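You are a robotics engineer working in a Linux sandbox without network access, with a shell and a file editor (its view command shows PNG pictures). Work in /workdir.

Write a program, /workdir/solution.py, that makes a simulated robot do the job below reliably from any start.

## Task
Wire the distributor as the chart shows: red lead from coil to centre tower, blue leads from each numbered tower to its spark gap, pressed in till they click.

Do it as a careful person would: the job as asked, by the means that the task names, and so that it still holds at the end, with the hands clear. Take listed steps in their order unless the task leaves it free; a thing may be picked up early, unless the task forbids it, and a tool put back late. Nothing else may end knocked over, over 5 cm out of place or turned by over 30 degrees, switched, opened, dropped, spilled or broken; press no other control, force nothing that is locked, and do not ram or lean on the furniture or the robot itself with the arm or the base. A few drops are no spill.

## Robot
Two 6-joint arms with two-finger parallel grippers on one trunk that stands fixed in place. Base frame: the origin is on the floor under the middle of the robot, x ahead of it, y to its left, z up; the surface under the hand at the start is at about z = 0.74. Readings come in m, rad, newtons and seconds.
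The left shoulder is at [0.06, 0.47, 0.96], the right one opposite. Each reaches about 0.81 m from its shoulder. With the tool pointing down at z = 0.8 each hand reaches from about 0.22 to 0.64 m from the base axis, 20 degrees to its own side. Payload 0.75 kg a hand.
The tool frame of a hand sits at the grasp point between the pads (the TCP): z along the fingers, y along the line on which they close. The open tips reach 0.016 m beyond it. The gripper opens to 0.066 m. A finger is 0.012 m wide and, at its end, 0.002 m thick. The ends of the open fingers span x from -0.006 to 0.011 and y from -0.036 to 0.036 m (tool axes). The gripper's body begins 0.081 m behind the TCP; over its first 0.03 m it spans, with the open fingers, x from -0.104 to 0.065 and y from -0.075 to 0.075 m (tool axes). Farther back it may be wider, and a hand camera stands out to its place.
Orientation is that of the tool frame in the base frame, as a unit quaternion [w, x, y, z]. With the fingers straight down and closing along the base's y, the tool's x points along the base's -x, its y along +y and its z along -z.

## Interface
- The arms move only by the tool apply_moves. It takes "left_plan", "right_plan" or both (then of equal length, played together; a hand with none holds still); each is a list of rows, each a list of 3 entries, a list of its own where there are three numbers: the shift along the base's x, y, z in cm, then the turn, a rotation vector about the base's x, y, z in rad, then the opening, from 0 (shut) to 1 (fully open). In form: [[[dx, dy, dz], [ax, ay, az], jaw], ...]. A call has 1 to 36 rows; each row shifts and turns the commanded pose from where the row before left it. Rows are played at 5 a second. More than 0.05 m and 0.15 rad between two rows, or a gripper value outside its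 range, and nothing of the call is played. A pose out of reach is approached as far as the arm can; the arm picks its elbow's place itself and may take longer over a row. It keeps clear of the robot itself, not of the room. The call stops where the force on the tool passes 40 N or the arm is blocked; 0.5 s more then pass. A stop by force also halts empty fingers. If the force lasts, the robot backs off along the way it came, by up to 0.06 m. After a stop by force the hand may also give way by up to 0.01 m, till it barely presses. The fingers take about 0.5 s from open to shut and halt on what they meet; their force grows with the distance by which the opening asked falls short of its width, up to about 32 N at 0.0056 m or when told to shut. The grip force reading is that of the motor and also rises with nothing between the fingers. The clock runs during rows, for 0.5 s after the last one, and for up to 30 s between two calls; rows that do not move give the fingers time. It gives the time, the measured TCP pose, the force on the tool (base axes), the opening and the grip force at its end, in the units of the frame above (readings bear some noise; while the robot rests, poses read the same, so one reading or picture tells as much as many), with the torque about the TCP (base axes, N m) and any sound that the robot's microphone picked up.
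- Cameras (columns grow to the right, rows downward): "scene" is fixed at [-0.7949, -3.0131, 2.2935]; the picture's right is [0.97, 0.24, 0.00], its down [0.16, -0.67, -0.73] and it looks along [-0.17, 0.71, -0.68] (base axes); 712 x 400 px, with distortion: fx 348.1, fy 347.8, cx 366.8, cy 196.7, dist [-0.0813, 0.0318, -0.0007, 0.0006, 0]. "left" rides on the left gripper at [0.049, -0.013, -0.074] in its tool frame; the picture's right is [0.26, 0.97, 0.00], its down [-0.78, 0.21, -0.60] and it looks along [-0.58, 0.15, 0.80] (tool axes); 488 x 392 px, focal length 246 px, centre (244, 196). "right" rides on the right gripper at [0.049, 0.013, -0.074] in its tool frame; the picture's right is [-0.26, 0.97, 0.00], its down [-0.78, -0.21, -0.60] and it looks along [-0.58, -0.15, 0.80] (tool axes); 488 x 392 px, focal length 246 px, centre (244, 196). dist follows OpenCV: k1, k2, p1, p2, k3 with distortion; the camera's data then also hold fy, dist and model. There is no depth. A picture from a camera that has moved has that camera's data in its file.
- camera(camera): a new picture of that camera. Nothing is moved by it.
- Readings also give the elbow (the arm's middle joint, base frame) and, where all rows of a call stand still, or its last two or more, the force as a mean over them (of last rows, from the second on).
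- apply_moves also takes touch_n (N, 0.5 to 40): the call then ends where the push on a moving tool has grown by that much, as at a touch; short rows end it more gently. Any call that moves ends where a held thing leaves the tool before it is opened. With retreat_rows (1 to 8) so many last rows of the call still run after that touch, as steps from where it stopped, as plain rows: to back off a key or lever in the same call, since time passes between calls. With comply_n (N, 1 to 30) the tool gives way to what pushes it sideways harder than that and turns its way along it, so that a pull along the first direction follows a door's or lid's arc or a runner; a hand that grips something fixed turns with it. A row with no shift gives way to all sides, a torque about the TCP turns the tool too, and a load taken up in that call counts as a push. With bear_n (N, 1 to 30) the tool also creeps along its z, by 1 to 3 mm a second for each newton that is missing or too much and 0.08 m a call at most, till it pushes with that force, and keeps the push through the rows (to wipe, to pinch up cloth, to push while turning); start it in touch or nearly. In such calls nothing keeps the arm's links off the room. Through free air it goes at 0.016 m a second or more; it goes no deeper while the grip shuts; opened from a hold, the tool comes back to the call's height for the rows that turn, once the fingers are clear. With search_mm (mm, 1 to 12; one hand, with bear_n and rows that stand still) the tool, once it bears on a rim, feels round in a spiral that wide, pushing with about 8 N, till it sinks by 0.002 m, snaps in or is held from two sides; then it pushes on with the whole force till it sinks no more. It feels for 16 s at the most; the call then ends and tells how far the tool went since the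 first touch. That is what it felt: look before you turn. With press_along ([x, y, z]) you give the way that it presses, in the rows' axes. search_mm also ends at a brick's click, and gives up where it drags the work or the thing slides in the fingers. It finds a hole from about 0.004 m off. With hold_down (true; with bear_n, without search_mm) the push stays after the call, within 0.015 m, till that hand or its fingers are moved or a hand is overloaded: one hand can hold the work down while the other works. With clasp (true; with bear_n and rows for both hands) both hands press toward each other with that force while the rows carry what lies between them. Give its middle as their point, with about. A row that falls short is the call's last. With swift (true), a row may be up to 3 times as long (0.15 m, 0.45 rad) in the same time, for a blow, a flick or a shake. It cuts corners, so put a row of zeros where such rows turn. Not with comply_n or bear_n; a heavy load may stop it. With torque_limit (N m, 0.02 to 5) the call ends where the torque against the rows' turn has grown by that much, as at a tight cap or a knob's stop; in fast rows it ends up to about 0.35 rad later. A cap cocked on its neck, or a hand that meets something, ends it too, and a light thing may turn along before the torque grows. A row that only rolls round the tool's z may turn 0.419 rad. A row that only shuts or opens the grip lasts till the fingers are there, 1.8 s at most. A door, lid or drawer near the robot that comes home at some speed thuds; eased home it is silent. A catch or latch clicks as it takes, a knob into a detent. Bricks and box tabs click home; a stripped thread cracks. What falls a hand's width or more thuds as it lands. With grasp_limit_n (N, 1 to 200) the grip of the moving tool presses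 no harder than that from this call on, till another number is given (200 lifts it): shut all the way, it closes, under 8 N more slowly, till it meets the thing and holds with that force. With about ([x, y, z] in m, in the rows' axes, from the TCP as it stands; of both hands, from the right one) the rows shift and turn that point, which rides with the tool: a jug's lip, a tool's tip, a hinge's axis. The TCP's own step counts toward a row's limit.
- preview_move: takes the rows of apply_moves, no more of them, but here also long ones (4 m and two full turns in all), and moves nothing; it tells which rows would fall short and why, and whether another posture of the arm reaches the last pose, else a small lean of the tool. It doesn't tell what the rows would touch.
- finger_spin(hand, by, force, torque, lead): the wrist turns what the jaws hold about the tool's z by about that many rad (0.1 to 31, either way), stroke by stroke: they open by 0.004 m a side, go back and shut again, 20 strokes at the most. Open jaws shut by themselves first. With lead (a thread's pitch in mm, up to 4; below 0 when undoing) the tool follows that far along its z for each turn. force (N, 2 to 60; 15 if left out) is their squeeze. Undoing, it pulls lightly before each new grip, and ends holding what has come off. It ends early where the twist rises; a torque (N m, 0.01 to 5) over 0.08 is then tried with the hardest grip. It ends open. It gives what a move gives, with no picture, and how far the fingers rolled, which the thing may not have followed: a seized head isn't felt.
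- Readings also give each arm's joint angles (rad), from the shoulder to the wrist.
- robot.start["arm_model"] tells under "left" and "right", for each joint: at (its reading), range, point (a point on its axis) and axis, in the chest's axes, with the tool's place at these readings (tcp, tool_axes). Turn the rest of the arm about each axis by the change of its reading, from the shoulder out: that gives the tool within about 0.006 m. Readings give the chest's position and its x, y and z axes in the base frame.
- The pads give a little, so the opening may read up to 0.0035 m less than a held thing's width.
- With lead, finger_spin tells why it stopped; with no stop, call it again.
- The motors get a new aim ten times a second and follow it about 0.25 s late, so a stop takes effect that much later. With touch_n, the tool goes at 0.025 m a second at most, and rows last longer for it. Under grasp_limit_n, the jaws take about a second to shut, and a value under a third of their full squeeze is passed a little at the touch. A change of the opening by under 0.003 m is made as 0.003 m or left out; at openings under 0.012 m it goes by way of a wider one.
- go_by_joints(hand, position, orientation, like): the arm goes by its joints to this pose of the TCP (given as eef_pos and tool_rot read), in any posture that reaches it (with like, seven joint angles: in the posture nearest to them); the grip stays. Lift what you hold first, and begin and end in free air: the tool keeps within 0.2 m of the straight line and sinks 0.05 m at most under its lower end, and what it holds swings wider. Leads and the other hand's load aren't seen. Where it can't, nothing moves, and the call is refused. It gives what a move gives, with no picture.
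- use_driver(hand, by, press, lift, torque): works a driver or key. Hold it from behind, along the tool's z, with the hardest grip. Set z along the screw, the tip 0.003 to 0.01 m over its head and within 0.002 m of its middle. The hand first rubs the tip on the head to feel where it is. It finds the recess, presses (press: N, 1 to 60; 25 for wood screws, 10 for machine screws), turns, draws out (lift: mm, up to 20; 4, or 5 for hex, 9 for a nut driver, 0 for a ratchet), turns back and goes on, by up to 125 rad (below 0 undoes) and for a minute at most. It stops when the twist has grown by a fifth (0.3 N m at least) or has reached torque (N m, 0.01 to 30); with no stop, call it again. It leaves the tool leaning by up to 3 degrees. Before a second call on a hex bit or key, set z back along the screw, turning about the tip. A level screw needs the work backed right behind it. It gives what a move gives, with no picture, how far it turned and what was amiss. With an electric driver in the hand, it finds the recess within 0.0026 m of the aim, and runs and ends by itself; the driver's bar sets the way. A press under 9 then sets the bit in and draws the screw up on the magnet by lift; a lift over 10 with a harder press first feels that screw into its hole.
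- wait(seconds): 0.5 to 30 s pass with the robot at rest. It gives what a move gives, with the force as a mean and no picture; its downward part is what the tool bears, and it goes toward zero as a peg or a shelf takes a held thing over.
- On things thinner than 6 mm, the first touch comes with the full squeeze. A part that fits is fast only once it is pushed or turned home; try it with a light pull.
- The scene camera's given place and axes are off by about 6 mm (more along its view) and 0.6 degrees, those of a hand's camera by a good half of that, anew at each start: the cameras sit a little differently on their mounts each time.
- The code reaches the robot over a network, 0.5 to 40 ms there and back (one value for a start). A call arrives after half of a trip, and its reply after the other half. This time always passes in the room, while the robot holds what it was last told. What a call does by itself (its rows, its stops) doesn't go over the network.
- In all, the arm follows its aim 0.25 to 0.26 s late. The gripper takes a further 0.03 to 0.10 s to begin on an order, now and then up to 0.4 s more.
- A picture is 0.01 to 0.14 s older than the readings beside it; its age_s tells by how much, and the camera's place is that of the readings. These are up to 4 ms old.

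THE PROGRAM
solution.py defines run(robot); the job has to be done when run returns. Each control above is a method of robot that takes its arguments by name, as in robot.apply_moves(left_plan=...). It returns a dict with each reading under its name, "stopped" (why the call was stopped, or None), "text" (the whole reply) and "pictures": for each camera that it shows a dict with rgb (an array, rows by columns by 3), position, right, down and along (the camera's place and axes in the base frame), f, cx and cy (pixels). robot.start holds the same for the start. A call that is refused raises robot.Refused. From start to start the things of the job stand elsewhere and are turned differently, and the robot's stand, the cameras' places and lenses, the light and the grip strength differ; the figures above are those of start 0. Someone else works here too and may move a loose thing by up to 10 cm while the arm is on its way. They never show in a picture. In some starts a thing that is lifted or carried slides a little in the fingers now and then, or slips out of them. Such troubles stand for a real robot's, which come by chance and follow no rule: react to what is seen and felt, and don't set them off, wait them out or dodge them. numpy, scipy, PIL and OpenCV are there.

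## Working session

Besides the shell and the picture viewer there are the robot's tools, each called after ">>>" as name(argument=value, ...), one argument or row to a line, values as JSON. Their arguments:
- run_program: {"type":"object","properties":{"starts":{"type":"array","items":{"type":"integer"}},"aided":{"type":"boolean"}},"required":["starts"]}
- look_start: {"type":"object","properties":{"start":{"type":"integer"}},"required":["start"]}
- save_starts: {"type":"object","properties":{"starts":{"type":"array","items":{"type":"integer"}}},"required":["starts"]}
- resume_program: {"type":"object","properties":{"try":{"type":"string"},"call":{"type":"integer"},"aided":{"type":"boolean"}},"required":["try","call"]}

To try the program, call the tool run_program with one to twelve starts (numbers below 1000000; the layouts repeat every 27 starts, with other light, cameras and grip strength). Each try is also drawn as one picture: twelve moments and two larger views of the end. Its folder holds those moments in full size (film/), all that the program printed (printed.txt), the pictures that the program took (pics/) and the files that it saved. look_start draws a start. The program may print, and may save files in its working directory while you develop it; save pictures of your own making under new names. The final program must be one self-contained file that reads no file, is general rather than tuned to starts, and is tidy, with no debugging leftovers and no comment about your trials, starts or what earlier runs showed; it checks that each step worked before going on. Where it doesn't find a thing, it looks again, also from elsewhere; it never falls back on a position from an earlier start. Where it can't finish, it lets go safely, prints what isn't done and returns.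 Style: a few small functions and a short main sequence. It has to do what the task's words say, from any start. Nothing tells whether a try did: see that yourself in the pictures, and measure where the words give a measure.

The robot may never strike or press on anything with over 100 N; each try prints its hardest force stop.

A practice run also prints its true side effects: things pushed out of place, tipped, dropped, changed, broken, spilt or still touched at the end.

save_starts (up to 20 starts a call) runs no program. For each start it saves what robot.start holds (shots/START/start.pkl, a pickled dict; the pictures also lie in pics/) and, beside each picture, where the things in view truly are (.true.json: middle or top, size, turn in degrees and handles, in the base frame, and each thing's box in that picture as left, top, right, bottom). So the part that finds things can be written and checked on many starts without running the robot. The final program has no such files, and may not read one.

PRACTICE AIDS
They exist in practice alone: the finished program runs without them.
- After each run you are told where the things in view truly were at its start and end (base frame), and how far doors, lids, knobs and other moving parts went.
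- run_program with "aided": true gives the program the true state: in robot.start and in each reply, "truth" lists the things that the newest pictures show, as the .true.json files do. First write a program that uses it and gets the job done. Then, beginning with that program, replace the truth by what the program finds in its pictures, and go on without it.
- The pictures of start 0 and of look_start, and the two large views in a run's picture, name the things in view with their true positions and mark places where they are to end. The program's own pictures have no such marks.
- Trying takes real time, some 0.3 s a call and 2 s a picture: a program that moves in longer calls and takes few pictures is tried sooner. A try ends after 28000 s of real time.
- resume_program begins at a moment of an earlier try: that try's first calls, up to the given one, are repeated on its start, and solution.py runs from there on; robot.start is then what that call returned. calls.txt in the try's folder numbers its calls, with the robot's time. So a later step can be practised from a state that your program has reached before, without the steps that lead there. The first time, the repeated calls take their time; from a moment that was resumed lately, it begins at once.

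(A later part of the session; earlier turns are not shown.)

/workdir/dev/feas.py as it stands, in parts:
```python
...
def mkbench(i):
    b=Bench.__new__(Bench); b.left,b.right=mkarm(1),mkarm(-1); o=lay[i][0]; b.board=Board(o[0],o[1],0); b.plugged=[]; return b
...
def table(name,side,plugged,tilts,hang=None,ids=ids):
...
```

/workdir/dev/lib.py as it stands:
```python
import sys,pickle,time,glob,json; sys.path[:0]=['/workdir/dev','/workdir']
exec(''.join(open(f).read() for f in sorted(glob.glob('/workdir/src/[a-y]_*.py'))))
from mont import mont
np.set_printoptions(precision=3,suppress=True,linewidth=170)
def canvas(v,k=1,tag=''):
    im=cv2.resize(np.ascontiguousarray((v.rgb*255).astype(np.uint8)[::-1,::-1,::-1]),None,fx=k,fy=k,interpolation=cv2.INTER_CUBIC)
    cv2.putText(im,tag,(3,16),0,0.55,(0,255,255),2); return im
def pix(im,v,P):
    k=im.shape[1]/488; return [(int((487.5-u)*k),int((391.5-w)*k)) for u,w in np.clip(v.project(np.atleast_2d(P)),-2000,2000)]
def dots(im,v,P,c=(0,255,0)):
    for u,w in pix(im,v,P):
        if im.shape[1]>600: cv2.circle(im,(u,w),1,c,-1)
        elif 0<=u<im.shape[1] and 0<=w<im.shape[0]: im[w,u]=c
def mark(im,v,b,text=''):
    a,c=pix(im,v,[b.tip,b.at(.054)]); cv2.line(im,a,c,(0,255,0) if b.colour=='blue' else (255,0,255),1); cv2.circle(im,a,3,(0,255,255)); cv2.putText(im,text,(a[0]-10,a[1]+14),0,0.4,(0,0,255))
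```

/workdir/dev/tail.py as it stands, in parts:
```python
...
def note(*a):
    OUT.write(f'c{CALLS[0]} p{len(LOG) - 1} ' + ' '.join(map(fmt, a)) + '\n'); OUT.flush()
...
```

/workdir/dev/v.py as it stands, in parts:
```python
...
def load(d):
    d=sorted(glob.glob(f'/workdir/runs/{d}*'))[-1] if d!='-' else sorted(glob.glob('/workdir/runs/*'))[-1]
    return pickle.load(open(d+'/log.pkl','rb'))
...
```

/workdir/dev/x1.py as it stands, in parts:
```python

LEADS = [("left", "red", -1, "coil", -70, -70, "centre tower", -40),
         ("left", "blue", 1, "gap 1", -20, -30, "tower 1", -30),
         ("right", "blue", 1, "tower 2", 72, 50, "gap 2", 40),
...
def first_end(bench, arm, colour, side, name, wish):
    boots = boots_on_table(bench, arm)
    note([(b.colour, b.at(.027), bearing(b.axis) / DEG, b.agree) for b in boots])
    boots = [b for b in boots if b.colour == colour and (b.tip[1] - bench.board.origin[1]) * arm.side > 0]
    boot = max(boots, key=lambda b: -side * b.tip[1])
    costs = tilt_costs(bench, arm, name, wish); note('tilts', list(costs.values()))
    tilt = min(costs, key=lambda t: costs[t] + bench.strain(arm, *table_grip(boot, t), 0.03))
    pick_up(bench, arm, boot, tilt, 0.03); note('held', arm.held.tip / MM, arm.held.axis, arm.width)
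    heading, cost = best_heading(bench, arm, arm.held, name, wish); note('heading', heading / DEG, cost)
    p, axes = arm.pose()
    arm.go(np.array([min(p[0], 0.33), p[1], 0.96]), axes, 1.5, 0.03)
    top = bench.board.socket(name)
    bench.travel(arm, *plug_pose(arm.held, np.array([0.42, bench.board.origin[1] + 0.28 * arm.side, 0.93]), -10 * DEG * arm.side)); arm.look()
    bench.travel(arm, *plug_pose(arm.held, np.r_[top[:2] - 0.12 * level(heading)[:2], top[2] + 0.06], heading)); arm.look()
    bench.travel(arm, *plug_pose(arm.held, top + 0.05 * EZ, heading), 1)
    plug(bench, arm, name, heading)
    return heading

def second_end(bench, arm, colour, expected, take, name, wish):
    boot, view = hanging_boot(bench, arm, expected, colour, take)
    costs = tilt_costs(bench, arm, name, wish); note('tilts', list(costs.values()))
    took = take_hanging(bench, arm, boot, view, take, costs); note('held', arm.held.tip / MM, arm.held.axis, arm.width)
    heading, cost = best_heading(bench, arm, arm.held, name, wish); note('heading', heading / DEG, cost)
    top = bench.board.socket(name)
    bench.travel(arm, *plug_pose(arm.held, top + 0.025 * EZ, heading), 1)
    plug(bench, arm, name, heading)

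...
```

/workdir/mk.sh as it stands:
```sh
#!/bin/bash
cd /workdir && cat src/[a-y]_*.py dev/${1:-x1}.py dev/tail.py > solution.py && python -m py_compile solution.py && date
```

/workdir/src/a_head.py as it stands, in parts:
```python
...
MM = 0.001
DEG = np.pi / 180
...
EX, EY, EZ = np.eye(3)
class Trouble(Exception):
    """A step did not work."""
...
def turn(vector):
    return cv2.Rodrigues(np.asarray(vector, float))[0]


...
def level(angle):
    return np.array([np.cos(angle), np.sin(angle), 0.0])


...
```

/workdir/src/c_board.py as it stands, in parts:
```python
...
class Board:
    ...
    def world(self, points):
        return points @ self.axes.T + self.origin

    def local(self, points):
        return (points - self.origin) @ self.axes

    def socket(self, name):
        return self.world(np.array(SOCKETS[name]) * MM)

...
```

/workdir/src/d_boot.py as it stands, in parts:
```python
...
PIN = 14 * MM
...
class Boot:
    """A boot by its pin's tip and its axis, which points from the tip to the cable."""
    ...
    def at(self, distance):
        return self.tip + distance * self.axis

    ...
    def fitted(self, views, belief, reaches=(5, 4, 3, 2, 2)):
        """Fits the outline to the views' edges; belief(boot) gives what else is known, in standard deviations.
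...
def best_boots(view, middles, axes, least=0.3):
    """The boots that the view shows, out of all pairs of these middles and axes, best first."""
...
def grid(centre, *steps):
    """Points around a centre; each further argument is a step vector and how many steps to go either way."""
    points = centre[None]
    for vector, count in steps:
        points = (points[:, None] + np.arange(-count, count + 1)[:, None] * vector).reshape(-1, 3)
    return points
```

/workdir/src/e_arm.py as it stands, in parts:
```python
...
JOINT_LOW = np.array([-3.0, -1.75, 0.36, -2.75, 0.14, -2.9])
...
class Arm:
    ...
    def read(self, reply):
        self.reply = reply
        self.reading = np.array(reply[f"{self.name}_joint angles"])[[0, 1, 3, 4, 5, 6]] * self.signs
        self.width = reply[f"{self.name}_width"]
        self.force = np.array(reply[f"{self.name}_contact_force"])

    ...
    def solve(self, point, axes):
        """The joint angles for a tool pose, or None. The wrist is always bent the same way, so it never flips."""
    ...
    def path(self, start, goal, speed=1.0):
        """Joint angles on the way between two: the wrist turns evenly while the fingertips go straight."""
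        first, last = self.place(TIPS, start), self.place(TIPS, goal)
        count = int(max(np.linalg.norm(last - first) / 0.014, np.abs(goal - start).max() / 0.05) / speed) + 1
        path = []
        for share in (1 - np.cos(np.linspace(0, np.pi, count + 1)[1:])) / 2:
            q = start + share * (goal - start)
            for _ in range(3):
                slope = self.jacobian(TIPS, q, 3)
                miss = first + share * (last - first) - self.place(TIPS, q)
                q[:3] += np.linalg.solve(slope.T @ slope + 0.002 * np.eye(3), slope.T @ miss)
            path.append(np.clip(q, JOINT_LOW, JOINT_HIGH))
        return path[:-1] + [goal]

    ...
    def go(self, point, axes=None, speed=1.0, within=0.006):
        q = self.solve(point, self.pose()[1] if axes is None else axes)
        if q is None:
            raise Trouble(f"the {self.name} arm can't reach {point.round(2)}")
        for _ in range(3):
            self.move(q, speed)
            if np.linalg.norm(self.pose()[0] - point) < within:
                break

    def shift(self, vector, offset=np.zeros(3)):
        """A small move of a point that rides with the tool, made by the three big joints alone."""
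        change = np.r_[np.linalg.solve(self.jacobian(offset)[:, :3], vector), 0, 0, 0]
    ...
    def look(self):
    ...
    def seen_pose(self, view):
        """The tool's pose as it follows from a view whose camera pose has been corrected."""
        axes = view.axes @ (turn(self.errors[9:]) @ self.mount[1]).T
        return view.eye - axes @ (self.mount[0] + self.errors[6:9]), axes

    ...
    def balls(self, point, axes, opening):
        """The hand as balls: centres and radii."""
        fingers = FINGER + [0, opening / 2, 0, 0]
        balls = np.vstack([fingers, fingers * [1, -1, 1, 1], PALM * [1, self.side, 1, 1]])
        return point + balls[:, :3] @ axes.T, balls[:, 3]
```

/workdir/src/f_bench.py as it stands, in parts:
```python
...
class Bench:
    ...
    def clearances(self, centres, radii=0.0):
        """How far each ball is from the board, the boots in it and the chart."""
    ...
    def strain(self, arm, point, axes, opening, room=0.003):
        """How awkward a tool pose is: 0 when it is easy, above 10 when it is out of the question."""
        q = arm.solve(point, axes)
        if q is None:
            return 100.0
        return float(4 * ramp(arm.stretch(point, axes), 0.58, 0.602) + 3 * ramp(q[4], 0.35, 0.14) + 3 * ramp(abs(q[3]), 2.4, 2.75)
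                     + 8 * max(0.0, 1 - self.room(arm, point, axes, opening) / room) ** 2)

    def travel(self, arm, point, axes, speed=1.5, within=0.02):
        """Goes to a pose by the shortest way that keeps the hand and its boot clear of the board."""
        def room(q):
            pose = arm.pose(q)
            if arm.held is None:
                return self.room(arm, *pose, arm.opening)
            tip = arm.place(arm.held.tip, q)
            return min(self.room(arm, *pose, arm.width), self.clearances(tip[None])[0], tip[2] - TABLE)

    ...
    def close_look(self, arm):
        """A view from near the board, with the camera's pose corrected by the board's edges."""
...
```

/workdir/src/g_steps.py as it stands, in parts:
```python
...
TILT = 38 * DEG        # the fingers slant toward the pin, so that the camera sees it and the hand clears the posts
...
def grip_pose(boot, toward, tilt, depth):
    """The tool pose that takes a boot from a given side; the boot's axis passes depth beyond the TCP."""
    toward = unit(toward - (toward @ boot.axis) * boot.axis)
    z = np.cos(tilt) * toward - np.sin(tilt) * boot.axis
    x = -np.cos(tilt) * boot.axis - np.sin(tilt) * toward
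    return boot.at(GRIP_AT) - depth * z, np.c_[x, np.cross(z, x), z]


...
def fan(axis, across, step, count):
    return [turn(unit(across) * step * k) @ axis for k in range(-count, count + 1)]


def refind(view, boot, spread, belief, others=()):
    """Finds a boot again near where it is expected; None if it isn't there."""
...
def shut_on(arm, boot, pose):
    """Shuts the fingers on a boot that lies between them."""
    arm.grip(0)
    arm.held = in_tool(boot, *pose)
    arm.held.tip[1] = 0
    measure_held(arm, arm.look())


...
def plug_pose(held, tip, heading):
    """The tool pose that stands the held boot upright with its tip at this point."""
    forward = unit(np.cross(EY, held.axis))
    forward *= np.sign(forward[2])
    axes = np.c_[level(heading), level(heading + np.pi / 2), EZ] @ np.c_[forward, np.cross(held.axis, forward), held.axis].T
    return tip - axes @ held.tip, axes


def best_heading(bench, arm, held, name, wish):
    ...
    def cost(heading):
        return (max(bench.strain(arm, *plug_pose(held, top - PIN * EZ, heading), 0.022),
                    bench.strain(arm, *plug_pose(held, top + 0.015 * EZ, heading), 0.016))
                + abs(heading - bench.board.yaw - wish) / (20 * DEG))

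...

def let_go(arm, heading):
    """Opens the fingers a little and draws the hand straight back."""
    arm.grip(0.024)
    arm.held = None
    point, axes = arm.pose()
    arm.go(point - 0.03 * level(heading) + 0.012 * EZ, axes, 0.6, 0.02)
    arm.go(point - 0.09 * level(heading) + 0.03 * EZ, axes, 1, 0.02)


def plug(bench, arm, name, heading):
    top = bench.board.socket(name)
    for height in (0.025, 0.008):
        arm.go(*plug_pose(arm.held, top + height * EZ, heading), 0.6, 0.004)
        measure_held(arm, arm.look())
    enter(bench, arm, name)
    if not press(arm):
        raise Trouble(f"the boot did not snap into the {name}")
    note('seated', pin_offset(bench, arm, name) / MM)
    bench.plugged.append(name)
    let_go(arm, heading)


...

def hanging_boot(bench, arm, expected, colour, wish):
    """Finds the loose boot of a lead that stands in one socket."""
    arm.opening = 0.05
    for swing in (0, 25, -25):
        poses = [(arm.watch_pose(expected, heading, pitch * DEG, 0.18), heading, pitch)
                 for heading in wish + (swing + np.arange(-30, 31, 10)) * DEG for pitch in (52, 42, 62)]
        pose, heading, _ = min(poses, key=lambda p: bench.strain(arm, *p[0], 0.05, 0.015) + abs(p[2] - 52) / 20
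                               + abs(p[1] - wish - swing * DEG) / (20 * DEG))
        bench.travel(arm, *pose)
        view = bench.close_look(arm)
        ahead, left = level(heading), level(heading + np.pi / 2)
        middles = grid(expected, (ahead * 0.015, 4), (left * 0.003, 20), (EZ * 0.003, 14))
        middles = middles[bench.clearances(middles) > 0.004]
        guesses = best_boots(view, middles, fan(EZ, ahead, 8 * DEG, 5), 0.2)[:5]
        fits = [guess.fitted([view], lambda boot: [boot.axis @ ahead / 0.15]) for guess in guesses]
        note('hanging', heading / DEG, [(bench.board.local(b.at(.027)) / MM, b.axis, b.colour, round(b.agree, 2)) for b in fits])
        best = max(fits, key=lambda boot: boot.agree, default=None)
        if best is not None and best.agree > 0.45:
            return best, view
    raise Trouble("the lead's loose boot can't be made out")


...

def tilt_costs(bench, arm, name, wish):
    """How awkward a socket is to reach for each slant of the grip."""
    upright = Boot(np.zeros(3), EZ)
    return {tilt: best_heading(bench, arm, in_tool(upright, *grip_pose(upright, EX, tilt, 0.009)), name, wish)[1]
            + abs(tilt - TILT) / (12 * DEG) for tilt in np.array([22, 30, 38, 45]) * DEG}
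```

```bash
cd /workdir; for s in 4 5; do echo "## $s"; grep -v '^ \|^<run' runs/018_start$s/notes.txt | cut -c1-200; done
```

```text
## 4
c26 p8 board [ 0.482 -0.063  0.74 ] 0.11 9 [ 0.262  0.616 -0.3    0.225  1.015  1.359] [-0.629  0.964 -0.43 ] [-0.   0.   0.1  0.2 -0.6  1.7] [-1.5  2.7 -0.2] 63.50
c26 p8 ===== coil 36.50
c32 p11 ((blue [0.344 0.302 0.747] 6.28 0.99) (red [0.351 0.185 0.747] 15.02 0.98) (red [0.362 0.143 0.747] 14.84 0.98) (blue [0.349 0.26  0.748] 6.52 0.81))
c32 p11 tilts (1.33 0.67 0.00 0.58)
c43 p14 held [20.3  0.  26.4] [-0.79   0.013 -0.613] 0.02
c43 p14 heading -69.89 0.00
c55 p19   off [ 2.  -0.  11.6] [ 0.785 -1.497] 239.84 0.85
c57 p20   off [-1.5  0.1  3.5] [ 1.4 -2.7] 268.06 0.78
c59 p21   off [2.  0.4 5.1] [ 1.4 -2.5] 251.53 0.86
c61 p22   off [ 1.  -1.1  3.4] [ 1.4 -2.4] 252.64 0.85
c61 p22 lower
c63 p23   off [ 0.9 -1.7 -1.9] [ 1.6 -1.7] 251.52 0.77
c65 p24   off [ 0.8 -1.4 -2.1] [ 1.6 -1.7] 253.02 0.80
c67 p25   off [ 0.4 -0.4 -3.3] [ 1.3 -1.6] 257.63 0.75
c68 p25   press [ 4.8 -3.6  2.4] [ -4.  -2.   2.   7. -11. -14.] 
c69 p25   press [ 1.9 -2.4  4.1] [ -4.  -2.   5.   2. -16.  -9.] 
c70 p25   press [ 3.8 -3.5  6.5] [ -4.  -2.   7.  -3. -14.   3.] 
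c71 p25   press [ 3.  -4.7  3.7] [ -4.  -2.  11.  -3. -19.   3.] 
c72 p25   press [ 5.4 -5.2  5.8] [ -4.   1.   9.   0. -19.  -2.] 
c73 p25   press [ 3.7 -4.5  9.7] [ -4.   3.   9.  -8. -17.   5.] 
c74 p25   press [ 5.2 -5.7 10.8] [ -4.   5.   7.  -7. -16.   9.] 
c75 p25   press [ 1.2 -1.7 15.1] [ -4.   8.   7.  -8. -16.   7.] 
c76 p25   press [ 3.2 -4.5 15.8] [ -4.   8.   5.  -1. -16.  -4.] 
c77 p25   press [ 1.4 -0.5 19.4] [ -4.  10.   5.  -7. -16.   3.] 
c78 p25   press [ 4.6 -4.3 19.8] [ 0. 12.  0. -3. -7. -4.] 
c79 p25   press [ 1.6 -2.3 22.7] [ -2.  15.  -3.   6.  -5. -11.] 
c80 p25 !! (heard: snap)
c80 p25   press [ 2.4 -1.1 25.4] [-2. 19. -2. -1. -5.  7.] heard: snap
c81 p25   press [ 4.2 -4.5 25.6] [-2. 19. -2.  2. -5. -5.] 
c83 p26   off [ -0.7   1.7 -14.3] [ 1.6 -1.9] 247.71 0.55
c83 p26 seated [ -0.7   1.7 -14.3]
c86 p26 ===== centre tower 143.00
c88 p27 hanging -70.00 (([ 11.3  95.8 126.1] [-0.197 -0.036  0.98 ] red 0.90) ([  9.2 167.7 156.7] [-0.126 -0.037  0.991] red 0.25))
c88 p27 tilts (1.83 1.17 0.00 0.58)
c88 p27 take -90.00 38.00 1.31
c90 p28 refound [ 11.9  94.9 125.5] [-0.182 -0.078  0.98 ] 0.90
c92 p29 refound [ 11.8  94.9 125.6] [-0.184 -0.068  0.981] 0.87
c94 p29 !! (stopped in row 2 (left hand): the force on the tool passed its limit at 40 N (the readings are from after the stop); the commanded pose is now the mea)
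c94 p29 ^^^^^^^^^^^^^^^^^^^^^^^^^

## 5
c26 p8 board [0.479 0.038 0.74 ] 0.06 9 [-0.7  0.1  0.1  2.1  0.5 -0.6] [0.4 0.9 3.7] [ 0.4  0.  -0.2 -1.3  1.5 -0.8] [-2.1 -0.2  0.6] 62.60
c26 p8 ===== coil 31.00
c32 p11 ((blue [0.325 0.376 0.748] 21.31 0.97) (red [0.29  0.274 0.746] 14.69 0.96) (red [0.301 0.231 0.747] 14.27 0.96) (blue [0.31  0.417 0.747] 21.22 0.92))
c32 p11 tilts (1.33 0.67 0.00 0.58)
c42 p14 held [21.2 -0.1 27.4] [-0.781  0.004 -0.625] 0.02
c42 p14 heading -69.94 0.00
c54 p19   off [ 1.4 -0.3  7.5] [-0.461  0.17 ] 270.18 0.81
c56 p20   off [ 0.7 -0.4  4.3] [-0.099  0.493] 257.49 0.78
c56 p20 lower
c58 p21   off [ 0.3 -0.2 -4.1] [0.75  0.317] 248.04 0.66
c59 p21   press [ 0.4 -1.1  6. ] [ 0.  4.  0.  0.  0. -2.] 
c60 p21   press [ 2.6 -1.7  7. ] [ 0.  9. -2.  0. -2.  2.] 
c61 p21   press [-2.   2.4 12.8] [ 0. 11. -2. -5. -2. 10.] 
c62 p21   press [ 2.4 -1.6 13.9] [ 0. 12. -2. -3. -2.  3.] 
c63 p21   press [ 1.9 -2.9 16.8] [ 0. 12. -2. -3. -4. -2.] 
c64 p21   press [ 3.5 -3.2 18.6] [ 0. 14. -2. -3. -4.  3.] 
c65 p21 !! (heard: snap)
c65 p21   press [ 2.4 -2.  19.3] [-2. 21. -2. -5. -7. 10.] heard: snap
c66 p21   press [ 0.  -1.2 22.7] [-2. 21. -2. -5. -7. 10.] 
c68 p22   off [  0.    0.2 -14.4] [1.019 0.058] 245.86 0.54
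c68 p22 seated [  0.    0.2 -14.4]
c71 p22 ===== centre tower 127.30
c73 p23 hanging -70.00 (([ 10.4 100.5 126.3] [-0.188 -0.031  0.982] red 0.84) ([ 10.1 167.  155.5] [-0.124 -0.034  0.992] red 0.22) ([  9.2 106.4 119. ] [-0.113 -0.026  0.993] red 0.35))
c73 p23 tilts (1.96 1.42 0.75 0.83)
c73 p23 take -25.00 45.00 3.24
c80 p24 refound [ 10.6 100.1 126. ] [-0.179 -0.054  0.982] 0.71
c83 p25 refound [ 10.8 100.3 124.8] [-0.171 -0.055  0.984] 0.77
c87 p26 held [14.5  0.6 26.7] [-0.714 -0.032 -0.699] 0.02
c87 p26 heading -29.94 3.72
c87 p26   way 2 -0.91
c93 p29   off [1.9 1.1 9.1] [ 0.131 -0.356] 149.50 0.79
c95 p30   off [ 0.2 -0.1  3.9] [ 0.508 -0.611] 147.53 0.77
c95 p30 lower
c97 p31   off [ 1.185 -0.32  -1.144] [ 0.242 -0.539] 135.36 0.74
c99 p32   off [ 1.484 -0.429 -1.355] [-0.534 -0.33 ] 141.34 0.74
c101 p33   off [ 1.5 -0.4 -2. ] [-1.074 -0.11 ] 145.90 0.73
c103 p34   off [ 0.7 -0.2 -5.5] [-1.132 -0.119] 137.73 0.66
c104 p34   press [ 4.7 -3.1  5.6] [ 2.  3.  0. -4. -3. 10.] 
c105 p34   press [ 3.  -2.2  9. ] [ 2.  7.  0. -7. -5. 10.] 
c106 p34   press [ 2.  -1.5 13. ] [ 2.  8.  2. -5. -7. 10.] 
c107 p34 !! (heard: snap)
c107 p34   press [ 1.1 -0.6 13.8] [ 2. 13.  2.  3. -8. -4.] heard: snap
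c108 p34   press [ 2.6 -1.9 17. ] [ 2. 13.  2.  2. -7.  3.] 
c110 p35   off [ -1.6   1.2 -13.3] [-0.929 -0.073] 116.96 0.50
c110 p35 seated [ -1.6   1.2 -13.3]
c118 p36 ===== gap 1 198.70
c124 p39 ((blue [0.324 0.376 0.747] 21.54 0.96) (blue [0.308 0.417 0.747] 21.39 0.93))
c124 p39 tilts (1.33 0.67 0.00 0.58)
c134 p42 held [21.7  0.  27. ] [-0.781 -0.002 -0.624] 0.02
c134 p42 heading -19.94 0.00
c145 p47   off [1.4 0.7 9.6] [ 0.085 -0.329] 221.83 0.71
c147 p48   off [ 0.6 -1.5  3.4] [-0.035 -0.654] 204.19 0.74
c147 p48 lower
c149 p49   off [ 0.669 -1.303 -0.864] [-0.155 -1.071] 185.42 0.67
c151 p50   off [ 0.445 -1.012 -1.155] [-0.317 -1.21 ] 196.24 0.70
c153 p51   off [-0.6  0.  -4. ] [-0.567 -1.252] 183.94 0.59
c154 p51   press [ 4.  -4.2  6.8] [  0.   2.  -4. -10.  -1.   9.] 
c155 p51   press [ 3.6 -5.3  5.9] [ 3.  7. -4. -5. -7.  9.] 
c156 p51   press [ 1.9 -1.   9.9] [ 3.  9. -4.  2. -7.  2.] 
c157 p51   press [ 1.8 -1.7 12.6] [  3.  13.  -6.  -1. -10.   7.] 
c158 p51   press [ 1.9 -1.2 14.5] [ 3. 14. -7. -3. -8.  6.] 
c159 p51   press [-1.7  2.8 18.1] [ 3. 16. -6.  4. -7. -8.] 
c160 p51   press [ 7.5 -8.  16.3] [ 3. 20. -7.  0. -5. -3.] 
c161 p51 !! (heard: snap)
c161 p51   press [ 5.2 -6.5 15.5] [  3.  23. -11.  -5.  -7.   0.] heard: snap
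c162 p51   press [ 0.3 -1.1 22.4] [  3.  25. -11.  -5.  -8.   2.] 
c164 p52   off [ -0.3   0.4 -14.3] [ 0.1 -1.6] 174.36 0.47
c164 p52 seated [ -0.3   0.4 -14.3]
c167 p52 ===== tower 1 261.40
c169 p53 hanging -30.00 (([-39.6  85.7  38.2] [0.104 0.136 0.985] blue 0.78))
c169 p53 tilts (1.58 1.41 0.98 0.58)
c169 p53 take -50.00 45.00 1.58
c173 p54 ench, arm, colour, bench.board.socket(a) + 0.05 * level(heading + side * np.pi / 2) - 0.03 * EZ, take * DEG, b, wb * DEG)
```

```bash
cd /workdir && python dev/v.py 018_start4 15,16,17,26,27,28,29 4 1 && cp pics/a.png pics/b.png && python dev/v.py 018_start5 23,24,25,36,43,44,53,54 4 1; grep -n "" runs/018_start4/calls.txt | sed -n '92,96p' | cut -c1-400
```

```text
92:92 148.5 s camera
93:93 150.5 s apply_moves
94:94 151.6 s apply_moves
```

View /workdir/pics/b.png

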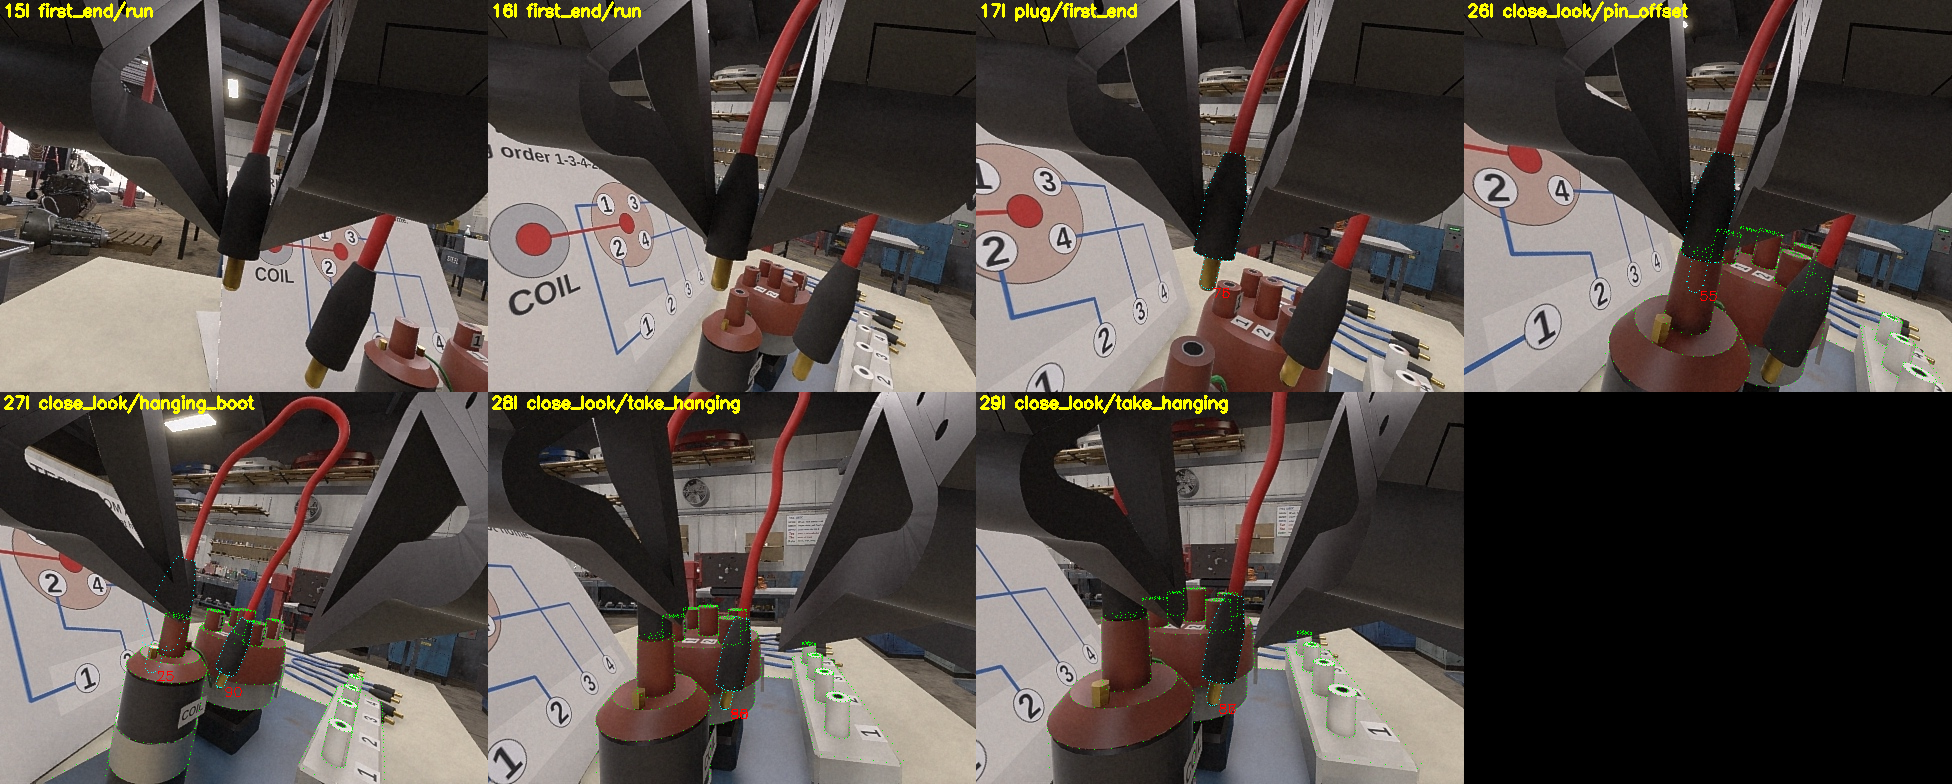

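View /workdir/pics/a.png

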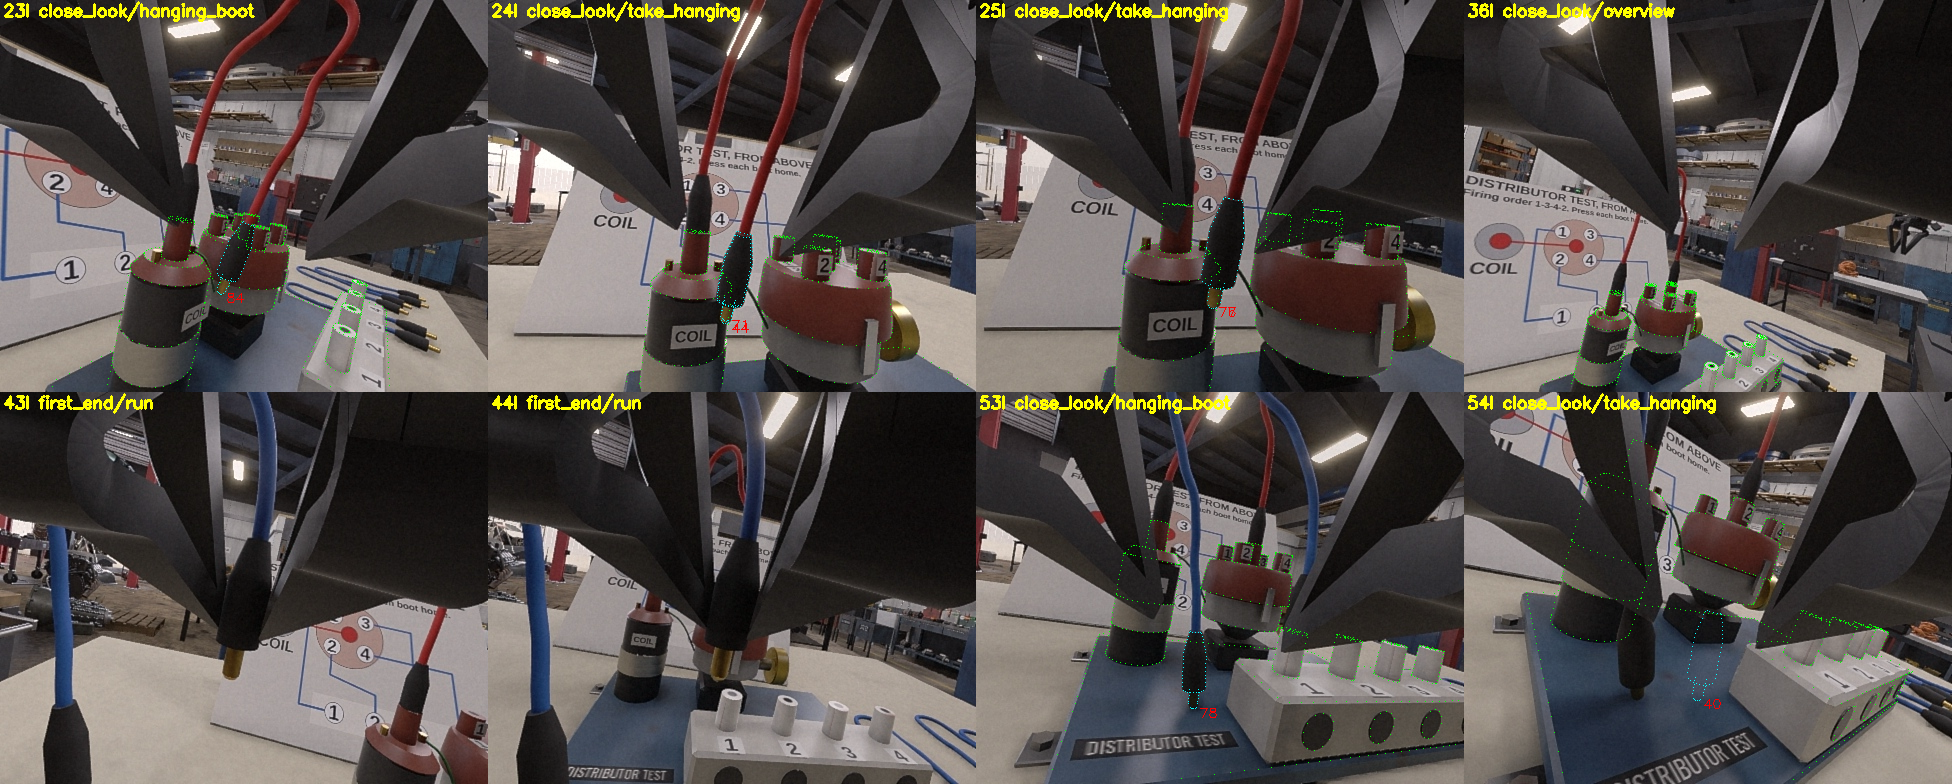

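```bash
cd /workdir && cat > dev/q1.py <<'EOF'
from feas import *
from v import load,view
b=mkbench(4); b.plugged=['coil']; arm=b.left; b.board=Board(.482,-.063,0)
boot=Boot(np.zeros(3),np.array([-.184,-.068,.981])); boot.tip=b.board.world(np.array([11.8,94.9,125.6])*MM)-.027*boot.axis
for h in (-90,-80,-70,-60,-50,-40,-30):
    pose=grip_pose(boot,level(h*DEG),38*DEG,.008); c,r=arm.balls(*pose,.03); cl=b.clearances(c,r); i=cl.argmin()
    print(h,i,(cl.min()/MM).round(1),(b.board.local(c[i])/MM).round(),arm.solve(*pose))
log=load('018_start5')
for i in (22,23,24,25,26,27,52,53,54): print(i,log[i]['reading'])
EOF
python dev/q1.py; python dev/v.py 017_start7 0-30 4 1 >/dev/null 2>&1; python -c "
import pickle
L=pickle.load(open('runs/017_start7/log.pkl','rb')); print([(i,l['tag'],l['arm']) for i,l in enumerate(L)])"
```

```text
-90 0 3.9 [ 29.  95. 120.] [-0.607  0.692  1.406 -1.061  0.669  1.793]
-80 0 2.3 [ 29.  98. 121.] [-0.644  0.641  1.524 -1.214  0.48   1.825]
-70 0 1.3 [ 28. 101. 121.] [-0.691  0.607  1.612 -1.454  0.301  1.934]
-60 0 0.8 [ 27. 103. 121.] [-0.746  0.59   1.669 -2.032  0.147  2.369]
-50 0 0.8 [ 26. 105. 120.] None
-40 0 1.3 [ 24. 107. 120.] [-0.869  0.603  1.689  2.116  0.277 -2.081]
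-30 0 2.4 [ 21. 109. 120.] [-0.929  0.633  1.65   1.839  0.44  -1.955]
22 [-0.356  0.485  1.667 -1.199  0.686  1.676]
23 [-0.305  0.241  2.068 -1.415  0.667  1.991]
24 [-0.838  0.234  2.122  1.782  0.407 -2.   ]
25 [-0.806  0.333  2.026  1.768  0.384 -1.958]
26 [-0.777  0.426  1.943  1.815  0.363 -1.99 ]
27 [-0.775  0.511  1.431  0.36   0.429 -0.562]
52 [-1.037  0.527  1.868  1.513  0.517 -2.021]
53 [-0.965  0.305  2.332  2.29   0.476 -2.665]
54 [-0.56   0.4    2.192 -2.18   0.396  2.297]
[(0, 'find_board/survey', 'left'), (1, 'survey/run', 'left'), (2, 'survey/run', 'left'), (3, 'survey/run', 'left'), (4, 'survey/run', 'left'), (5, 'find_board/survey', 'right'), (6, 'find_board/survey', 'right'), (7, 'survey/run', 'right'), (8, 'survey/run', 'right'), (9, 'survey/run', 'right'), (10, 'survey/run', 'right'), (11, 'run/run', 'right'), (12, 'run/run', 'right'), (13, 'run/run', 'right')]
```

```bash
cd /workdir && cat > dev/q2.py <<'EOF'
from feas import *
K,C='coil','centre tower'; T=lambda n:f'tower {n}'; G=lambda n:f'gap {n}'
print(' '*14+('    '+''.join('|' if h%30==0 else ' ' for h in H))*3)
o=org.round(2); ids=sorted({tuple(o[i]):i for i in range(27)}.values(),key=lambda i:tuple(o[i]))[::2]
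table(T(1),1,[K,C,G(1)],(30,38,42),ids=ids)
table(K,1,[K],(22,30,38),(5,110,126,-170),ids=ids)
EOF
python dev/q2.py; python -c "
import pickle
d=pickle.load(open('shots/0/start.pkl','rb')); print([j['range'] for j in d['arm_model']['left']['joints']])" 2>&1 | tail -1
```

```text
                  |     |     |     |     |     |     |     |     |    |     |     |     |     |     |     |     |     |    |     |     |     |     |     |     |     |     |
tower 1 L ['coil', 'centre tower', 'gap 1'] None
[ 0.38 -0.06]  30:XXXXXXXXXXXXXXXw333320XXXXXXX                     38:XXXXXXXXXX01XXXw333321XXXXXX                      42:XXXXXXXXXX033233333321XXXXXX                     
[0.38 0.08]    30:XXXXXXXXXXXXXXXww33320XXXXXXXXXX020XX             38:XXXXXXXXXX01XXXwww3321XXXXXXXXXXX2XXXX            42:XXXXXXXXXX0332wwww3321XXXXXXXXXXX2XXXX           
[ 0.39 -0.05]  30:XXXXXXXXXXXXXXXw333320XXXXXXX                     38:XXXXXXXXXX01XXXw333321XXXXXXX                     42:XXXXXXXXXX033233333321XXXXXXX                    
[ 0.42 -0.02]  30: XXXXXXXXXXXXXXww33320XXXXXXXX                    38: XXXXXXXXX01XXXww33321XXXXXXXX                    42: XXXXXXXXX033233333321XXXXXXX                    
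[ 0.43 -0.06]  30:  XXXXXXXXXXXXXww33320XXXXX                       38:   XXXXXXX01XXX3333321XXXXX                       42:   XXXXXXX033233333321XXXXX                      
[0.43 0.03]    30:XXXXXXXXXXXXXXXww33320XXXXXXXXXXr                 38:XXXXXXXXXX01XXXwww3321XXXXXXXXXXX                 42:XXXXXXXXXX03323ww33321XXXXXXXXXXX                
[0.43 0.09]    30:XXXXXXXXXXXXXXX2ww3320XXXXXXXXXX020X              38:XXXXXXXXXX01XXXwwww321XXXXXXXXXXX2XX              42:XXXXXXXXXX03323wwww321XXXXXXXXXXX2XX             
[0.44 0.04]    30:XXXXXXXXXXXXXXX2w33320XXXXXXXXXXr                 38:XXXXXXXXXX01XXXwww3321XXXXXXXXXXX                 42:XXXXXXXXXX03323www3321XXXXXXXXXXX                
[0.44 0.14]    30:XXXXXXXXXXXXXXX23ww320XXXXXXXXXX020XXX            38:XXXXXXXXXX01XXX3wwww21XXXXXXXXXXX2XXXX            42:XXXXXXXXXX033233wwww21XXXXXXXXXXX2XXXXX          
[ 0.48 -0.07]  30:     XXXXXXXXXXww33320XXX                         38:      XXXX01XXX3333321XXX                         42:       XXX033233333321XX                         
[0.48 0.04]    30:  XXXXXXXXXXXXXwww3320XXXXXXXXX                   38:  XXXXXXXX01XXXwww3321XXXXXXXXX                   42:   XXXXXXX033233333321XXXXXXXXX                  
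[ 0.49 -0.06]  30:      XXXXXXXXXww33320XXX                         38:       XXX01XXX3333321XXX                         42:       XXX033233333321XX                         
coil L ['coil'] (5, 110, 126, -170)
[ 0.38 -0.06]  22:133332333wwwwwww56789999999991XXXX                30:1444433322wwwww5678999999999997567w               38:14443332223www566799999999999999999w             
[0.38 0.08]    22:13333233wwwwwwwwwwww9999999991XXXXX23XXXXXXXXXX   30:144443332wwwwwwwww89999999999975678763XXXXXXXXXXX 38:14443332223wwwwww7999999999999999998762XXXXXXXXXX
[ 0.39 -0.05]  22:133332333wwwwwww56789999999991XXXXX               30:1444433322wwwww56789999999999975678w              38:14443332223www5667999999999999999998w            
[ 0.42 -0.02]  22:133332333wwwwwwww6789999999991XXXXXw              30:14444333223wwwww67899999999999756787w             38:144433322233wwww679999999999999999987            
[ 0.43 -0.06]  22:1333323332wwwwww56789999999991XXX                 30:14444333223wwwww67899999999999756w                38:144433322233www667999999999999999r               
[0.43 0.03]    22:133332333wwwwwwwww789999999991XXXXX23XX           30:14444333223wwwwwww89999999999975678763XX          38:144433322233wwwww7999999999999999998762XXX       
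[0.43 0.09]    22:133332333wwwwwwwwwww9999999991XXXXX23XXXXXXX      30:14444333223wwwwwwww9999999999975678763XXXXXXXX    38:1444333222333wwwww999999999999999998762XXXXXXXXXX
[0.44 0.04]    22:1333323332wwwwwwwww89999999991XXXXX23XX           30:14444333223wwwwwww89999999999975678763XX          38:1444333222333wwww7999999999999999998762XXX       
[0.44 0.14]    22:1333323332wwwwwwwwwwwww9999991XXXXX23XXXXXXXXXX   30:144443332233wwwwwwww999999999975678763XXXXXXXXXXX 38:1444333222333wwwwwww9999999999999998762XXXXXXXXXX
[ 0.48 -0.07]  22:13333233323wwwwww6789999999991XX                  30:144443332233wwww678999999999997w                  38:1444333222333ww66799999999999999                 
[0.48 0.04]    22:13333233323wwwwwwww89999999991XXXXX2wX            30:144443332233wwwwww89999999999975678763            38:1444333222333wwwww999999999999999998762          
[ 0.49 -0.06]  22:13333233323wwwwww6789999999991XX                  30:144443332233wwww678999999999997w                  38:1444333222333ww66799999999999999                 
KeyError: 'joints'
```

```bash
cd /workdir && python - <<'EOF'
p='src/e_arm.py'; s=open(p).read()
s=s.replace('''        path = []
        for share in (1 - np.cos(np.linspace(0, np.pi, count + 1)[1:])) / 2:
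            q = start + share * (goal - start)
''','''        path, swing = [], min(abs(goal[3] - start[3]), 2.6)
        for share in (1 - np.cos(np.linspace(0, np.pi, count + 1)[1:])) / 2:
            q = start + share * (goal - start)
            q[4] = max(q[4] * np.cos(swing / 2) / np.cos((share - 0.5) * swing), JOINT_LOW[4])
''')
s=s.replace('''            if np.linalg.norm(self.pose()[0] - point) < within:
                break
''','''            if np.linalg.norm(self.pose()[0] - point) < within:
                break
            if np.linalg.norm(self.force) > 16:
                raise Trouble(f"something is in the {self.name} hand's way")
''')
open(p,'w').write(s)

p='src/f_bench.py'; s=open(p).read()
s=s.replace('''    def travel(self''','''    def easiest(self, arm, choices, opening, room=0.003, swing=0.0):
        """Of some (cost, pose, ...), the one with the least cost, strain and turning of the forearm."""
        def total(choice):
            q = arm.solve(*choice[1])
            return 100.0 if q is None else choice[0] + self.strain(arm, *choice[1], opening, room) + swing * abs(q - arm.q)[3]

        return min(choices, key=total)

    def travel(self''')
open(p,'w').write(s)

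p='src/g_steps.py'; s=open(p).read()
a=s.index('def hanging_boot'); b=s.index('def tilt_costs')
s=s[:a]+'''def hanging_grip(bench, arm, boot, wish, tilts, swing):
    """The heading and slant from which a hanging boot is best taken."""
    return bench.easiest(arm, [(abs(heading - wish) / (25 * DEG) + cost, grip_pose(boot, level(heading), tilt, 0.008), heading, tilt)
                               for heading in wish + np.arange(-60, 61, 5) * DEG for tilt, cost in tilts.items() if tilt <= TILT],
                         0.028, 0.008, swing)[2:]


def stand_off(bench, arm, boot, heading, tilt, distance):
    """Brings the hand to a place from which it can close in on a boot, and looks."""
    point, axes = grip_pose(boot, level(heading), tilt, 0.008)
    _, pose = bench.easiest(arm, [(abs(lean) + abs(veer), (point - distance * axes[:, 2], turn(EZ * veer) @ turn(axes[:, 1] * lean) @ axes))
                                  for lean in np.arange(-2, 3) * 0.07 for veer in np.arange(-2, 3) * 0.07], arm.opening, 0.005, 0.5)
    bench.travel(arm, *pose, 1.2, 0.1 * distance)
    return bench.close_look(arm)


def hanging_boot(bench, arm, expected, wish, tilts):
    """Finds the loose boot of a lead that stands in one socket."""
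    arm.opening = 0.05
    for swing in (0, 30, -30):
        heading, tilt = hanging_grip(bench, arm, expected, wish + swing * DEG, tilts, 0.2)
        view = stand_off(bench, arm, expected, heading, tilt, 0.1)
        ahead, left = level(heading), level(heading + np.pi / 2)
        middles = grid(expected.at(0.027), (ahead * 0.015, 4), (left * 0.003, 20), (EZ * 0.003, 14))
        middles = middles[bench.clearances(middles) > 0.004]
        guesses = best_boots(view, middles, fan(EZ, ahead, 8 * DEG, 5), 0.2)[:5]
        fits = [guess.fitted([view], lambda boot: [boot.axis @ ahead / 0.15]) for guess in guesses]
        note('hanging', heading / DEG, [(bench.board.local(b.at(.027)) / MM, b.axis, b.colour, round(b.agree, 2)) for b in fits])
        best = max(fits, key=lambda boot: boot.agree, default=None)
        if best is not None and best.agree > 0.45:
            return best, view
    raise Trouble("the lead's loose boot can't be made out")


def take_hanging(bench, arm, boot, view, wish, tilts):
    heading, tilt = hanging_grip(bench, arm, boot, wish, tilts, 0.5)
    note('take', heading / DEG, tilt / DEG, bench.strain(arm, *grip_pose(boot, level(heading), tilt, 0.008), .028, .008))
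    views = [view]
    for distance, spread, arm.opening in ((0.06, 0.025, 0.04), (0.028, 0.01, 0.028)):
        view = stand_off(bench, arm, boot, heading, tilt, distance)
        before = boot
        boot = refind(view, boot, spread, lambda b: (b.axis - before.axis) / 0.15, views)
        if boot is None:
            raise Trouble("the loose boot is no longer where it hung")
        note('refound', bench.board.local(boot.at(0.027)) / MM, boot.axis, boot.agree)
        views.append(view)
    point, axes = grip_pose(boot, level(heading), tilt, 0.008)
    arm.go(point + arm.pose()[0] - arm.seen_pose(view)[0], axes, 0.5, 0.0025)
    shut_on(arm, boot, (point, axes))
    return heading


'''+s[b:]
open(p,'w').write(s)

p='dev/x1.py'; s=open(p).read()
s=s.replace('"coil", -70, -70, "centre tower", -40','"coil", -80, -15, "centre tower", -30').replace('"gap 1", -20, -30, "tower 1", -30','"gap 1", -20, -20, "tower 1", -30')
a=s.index("    p, axes = arm.pose()\n    arm.go(np.array([min"); b=s.index("    bench.travel(arm, *plug_pose(arm.held, top + 0.05")
s=s[:a]+'''    p, axes = arm.pose()
    top = bench.board.socket(name)
    _, pose = bench.easiest(arm, [(abs(x - min(p[0], .33)) * 20, (np.array([x, p[1], 0.96]), axes)) for x in np.arange(.22, .45, .02)], .016)
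    bench.travel(arm, *pose)
    y = bench.board.origin[1] + 0.26 * arm.side
    _, pose = bench.easiest(arm, [(abs(h - heading) + abs(z - .95) * 10 + abs(x - .42) * 10, plug_pose(arm.held, np.array([x, y, z]), h))
                                  for x in (.38, .42, .46) for z in (.92, .95, 1.) for h in np.arange(-10, 81, 10) * -DEG * arm.side], .016, .03, 0.3)
    bench.travel(arm, *pose); arm.look()
    _, pose = bench.easiest(arm, [(abs(h - heading) * 3 + abs(d - .12) * 10, plug_pose(arm.held, top + .06 * EZ - d * level(h), h))
                                  for d in (.08, .12) for h in heading + np.arange(-30, 31, 5) * DEG], .016, .02, 0.3)
    bench.travel(arm, *pose); arm.look()
'''+s[b:]
s=s.replace('''    boot, view = hanging_boot(bench, arm, expected, colour, take)
    costs = tilt_costs(bench, arm, name, wish); note('tilts', list(costs.values()))
''','''    costs = tilt_costs(bench, arm, name, wish); note('tilts', list(costs.values()))
    boot, view = hanging_boot(bench, arm, expected, take, costs)
''')
s=s.replace("bench.board.socket(a) + 0.05 * level(heading + side * np.pi / 2) - 0.03 * EZ, take","Boot(bench.board.socket(a) + 0.045 * level(heading + side * np.pi / 2) - (0.048 if colour == 'red' else .066) * EZ, EZ + .17 * level(heading + side * np.pi / 2), colour), take")
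s=s.replace("    bench.travel(arm, *plug_pose(arm.held, top + 0.05 * EZ, heading), 1)\n","")
s=s.replace("    bench.travel(arm, *plug_pose(arm.held, top + 0.025 * EZ, heading), 1)\n","")
open(p,'w').write(s)
p='src/g_steps.py'; s=open(p).read()
s=s.replace('''        arm.go(*plug_pose(arm.held, top + height * EZ, heading), 0.6, 0.004)
        measure_held''','''        bench.travel(arm, *plug_pose(arm.held, top + height * EZ, heading), 1, 0.005)
        measure_held''').replace("for height in (0.025, 0.008):","for height in (0.03, 0.008):")
s=s.replace('''        return (max(bench.strain(arm, *plug_pose(held, top - PIN * EZ, heading), 0.022),
                    bench.strain(arm, *plug_pose(held, top + 0.015 * EZ, heading), 0.016))''','''        return (max(bench.strain(arm, *plug_pose(held, top + z * EZ, heading), 0.022) for z in (-PIN, 0.008, 0.03))''')
s=s.replace('''    arm.go(point - 0.03 * level(heading) + 0.012 * EZ, axes, 0.6, 0.02)
    arm.go(point - 0.09 * level(heading) + 0.03 * EZ, axes, 1, 0.02)
''','''    for back, up in ((0.03, 0.012), (0.08, 0.03)):
        _, pose = bench.easiest(arm, [(abs(lean) + abs(veer), (point - back * level(heading) + up * EZ, turn(EZ * veer) @ turn(axes[:, 1] * lean) @ axes))
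                                      for lean in np.arange(-2, 3) * 0.07 for veer in np.arange(-2, 3) * 0.07], arm.opening, 0.003, 0.5)
        arm.go(*pose, 0.8, 0.02)
''').replace("def let_go(arm, heading)","def let_go(bench, arm, heading)").replace("let_go(arm, heading)","let_go(bench, arm, heading)")
open(p,'w').write(s)
EOF
./mk.sh
```

```text
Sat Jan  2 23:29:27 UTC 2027
```

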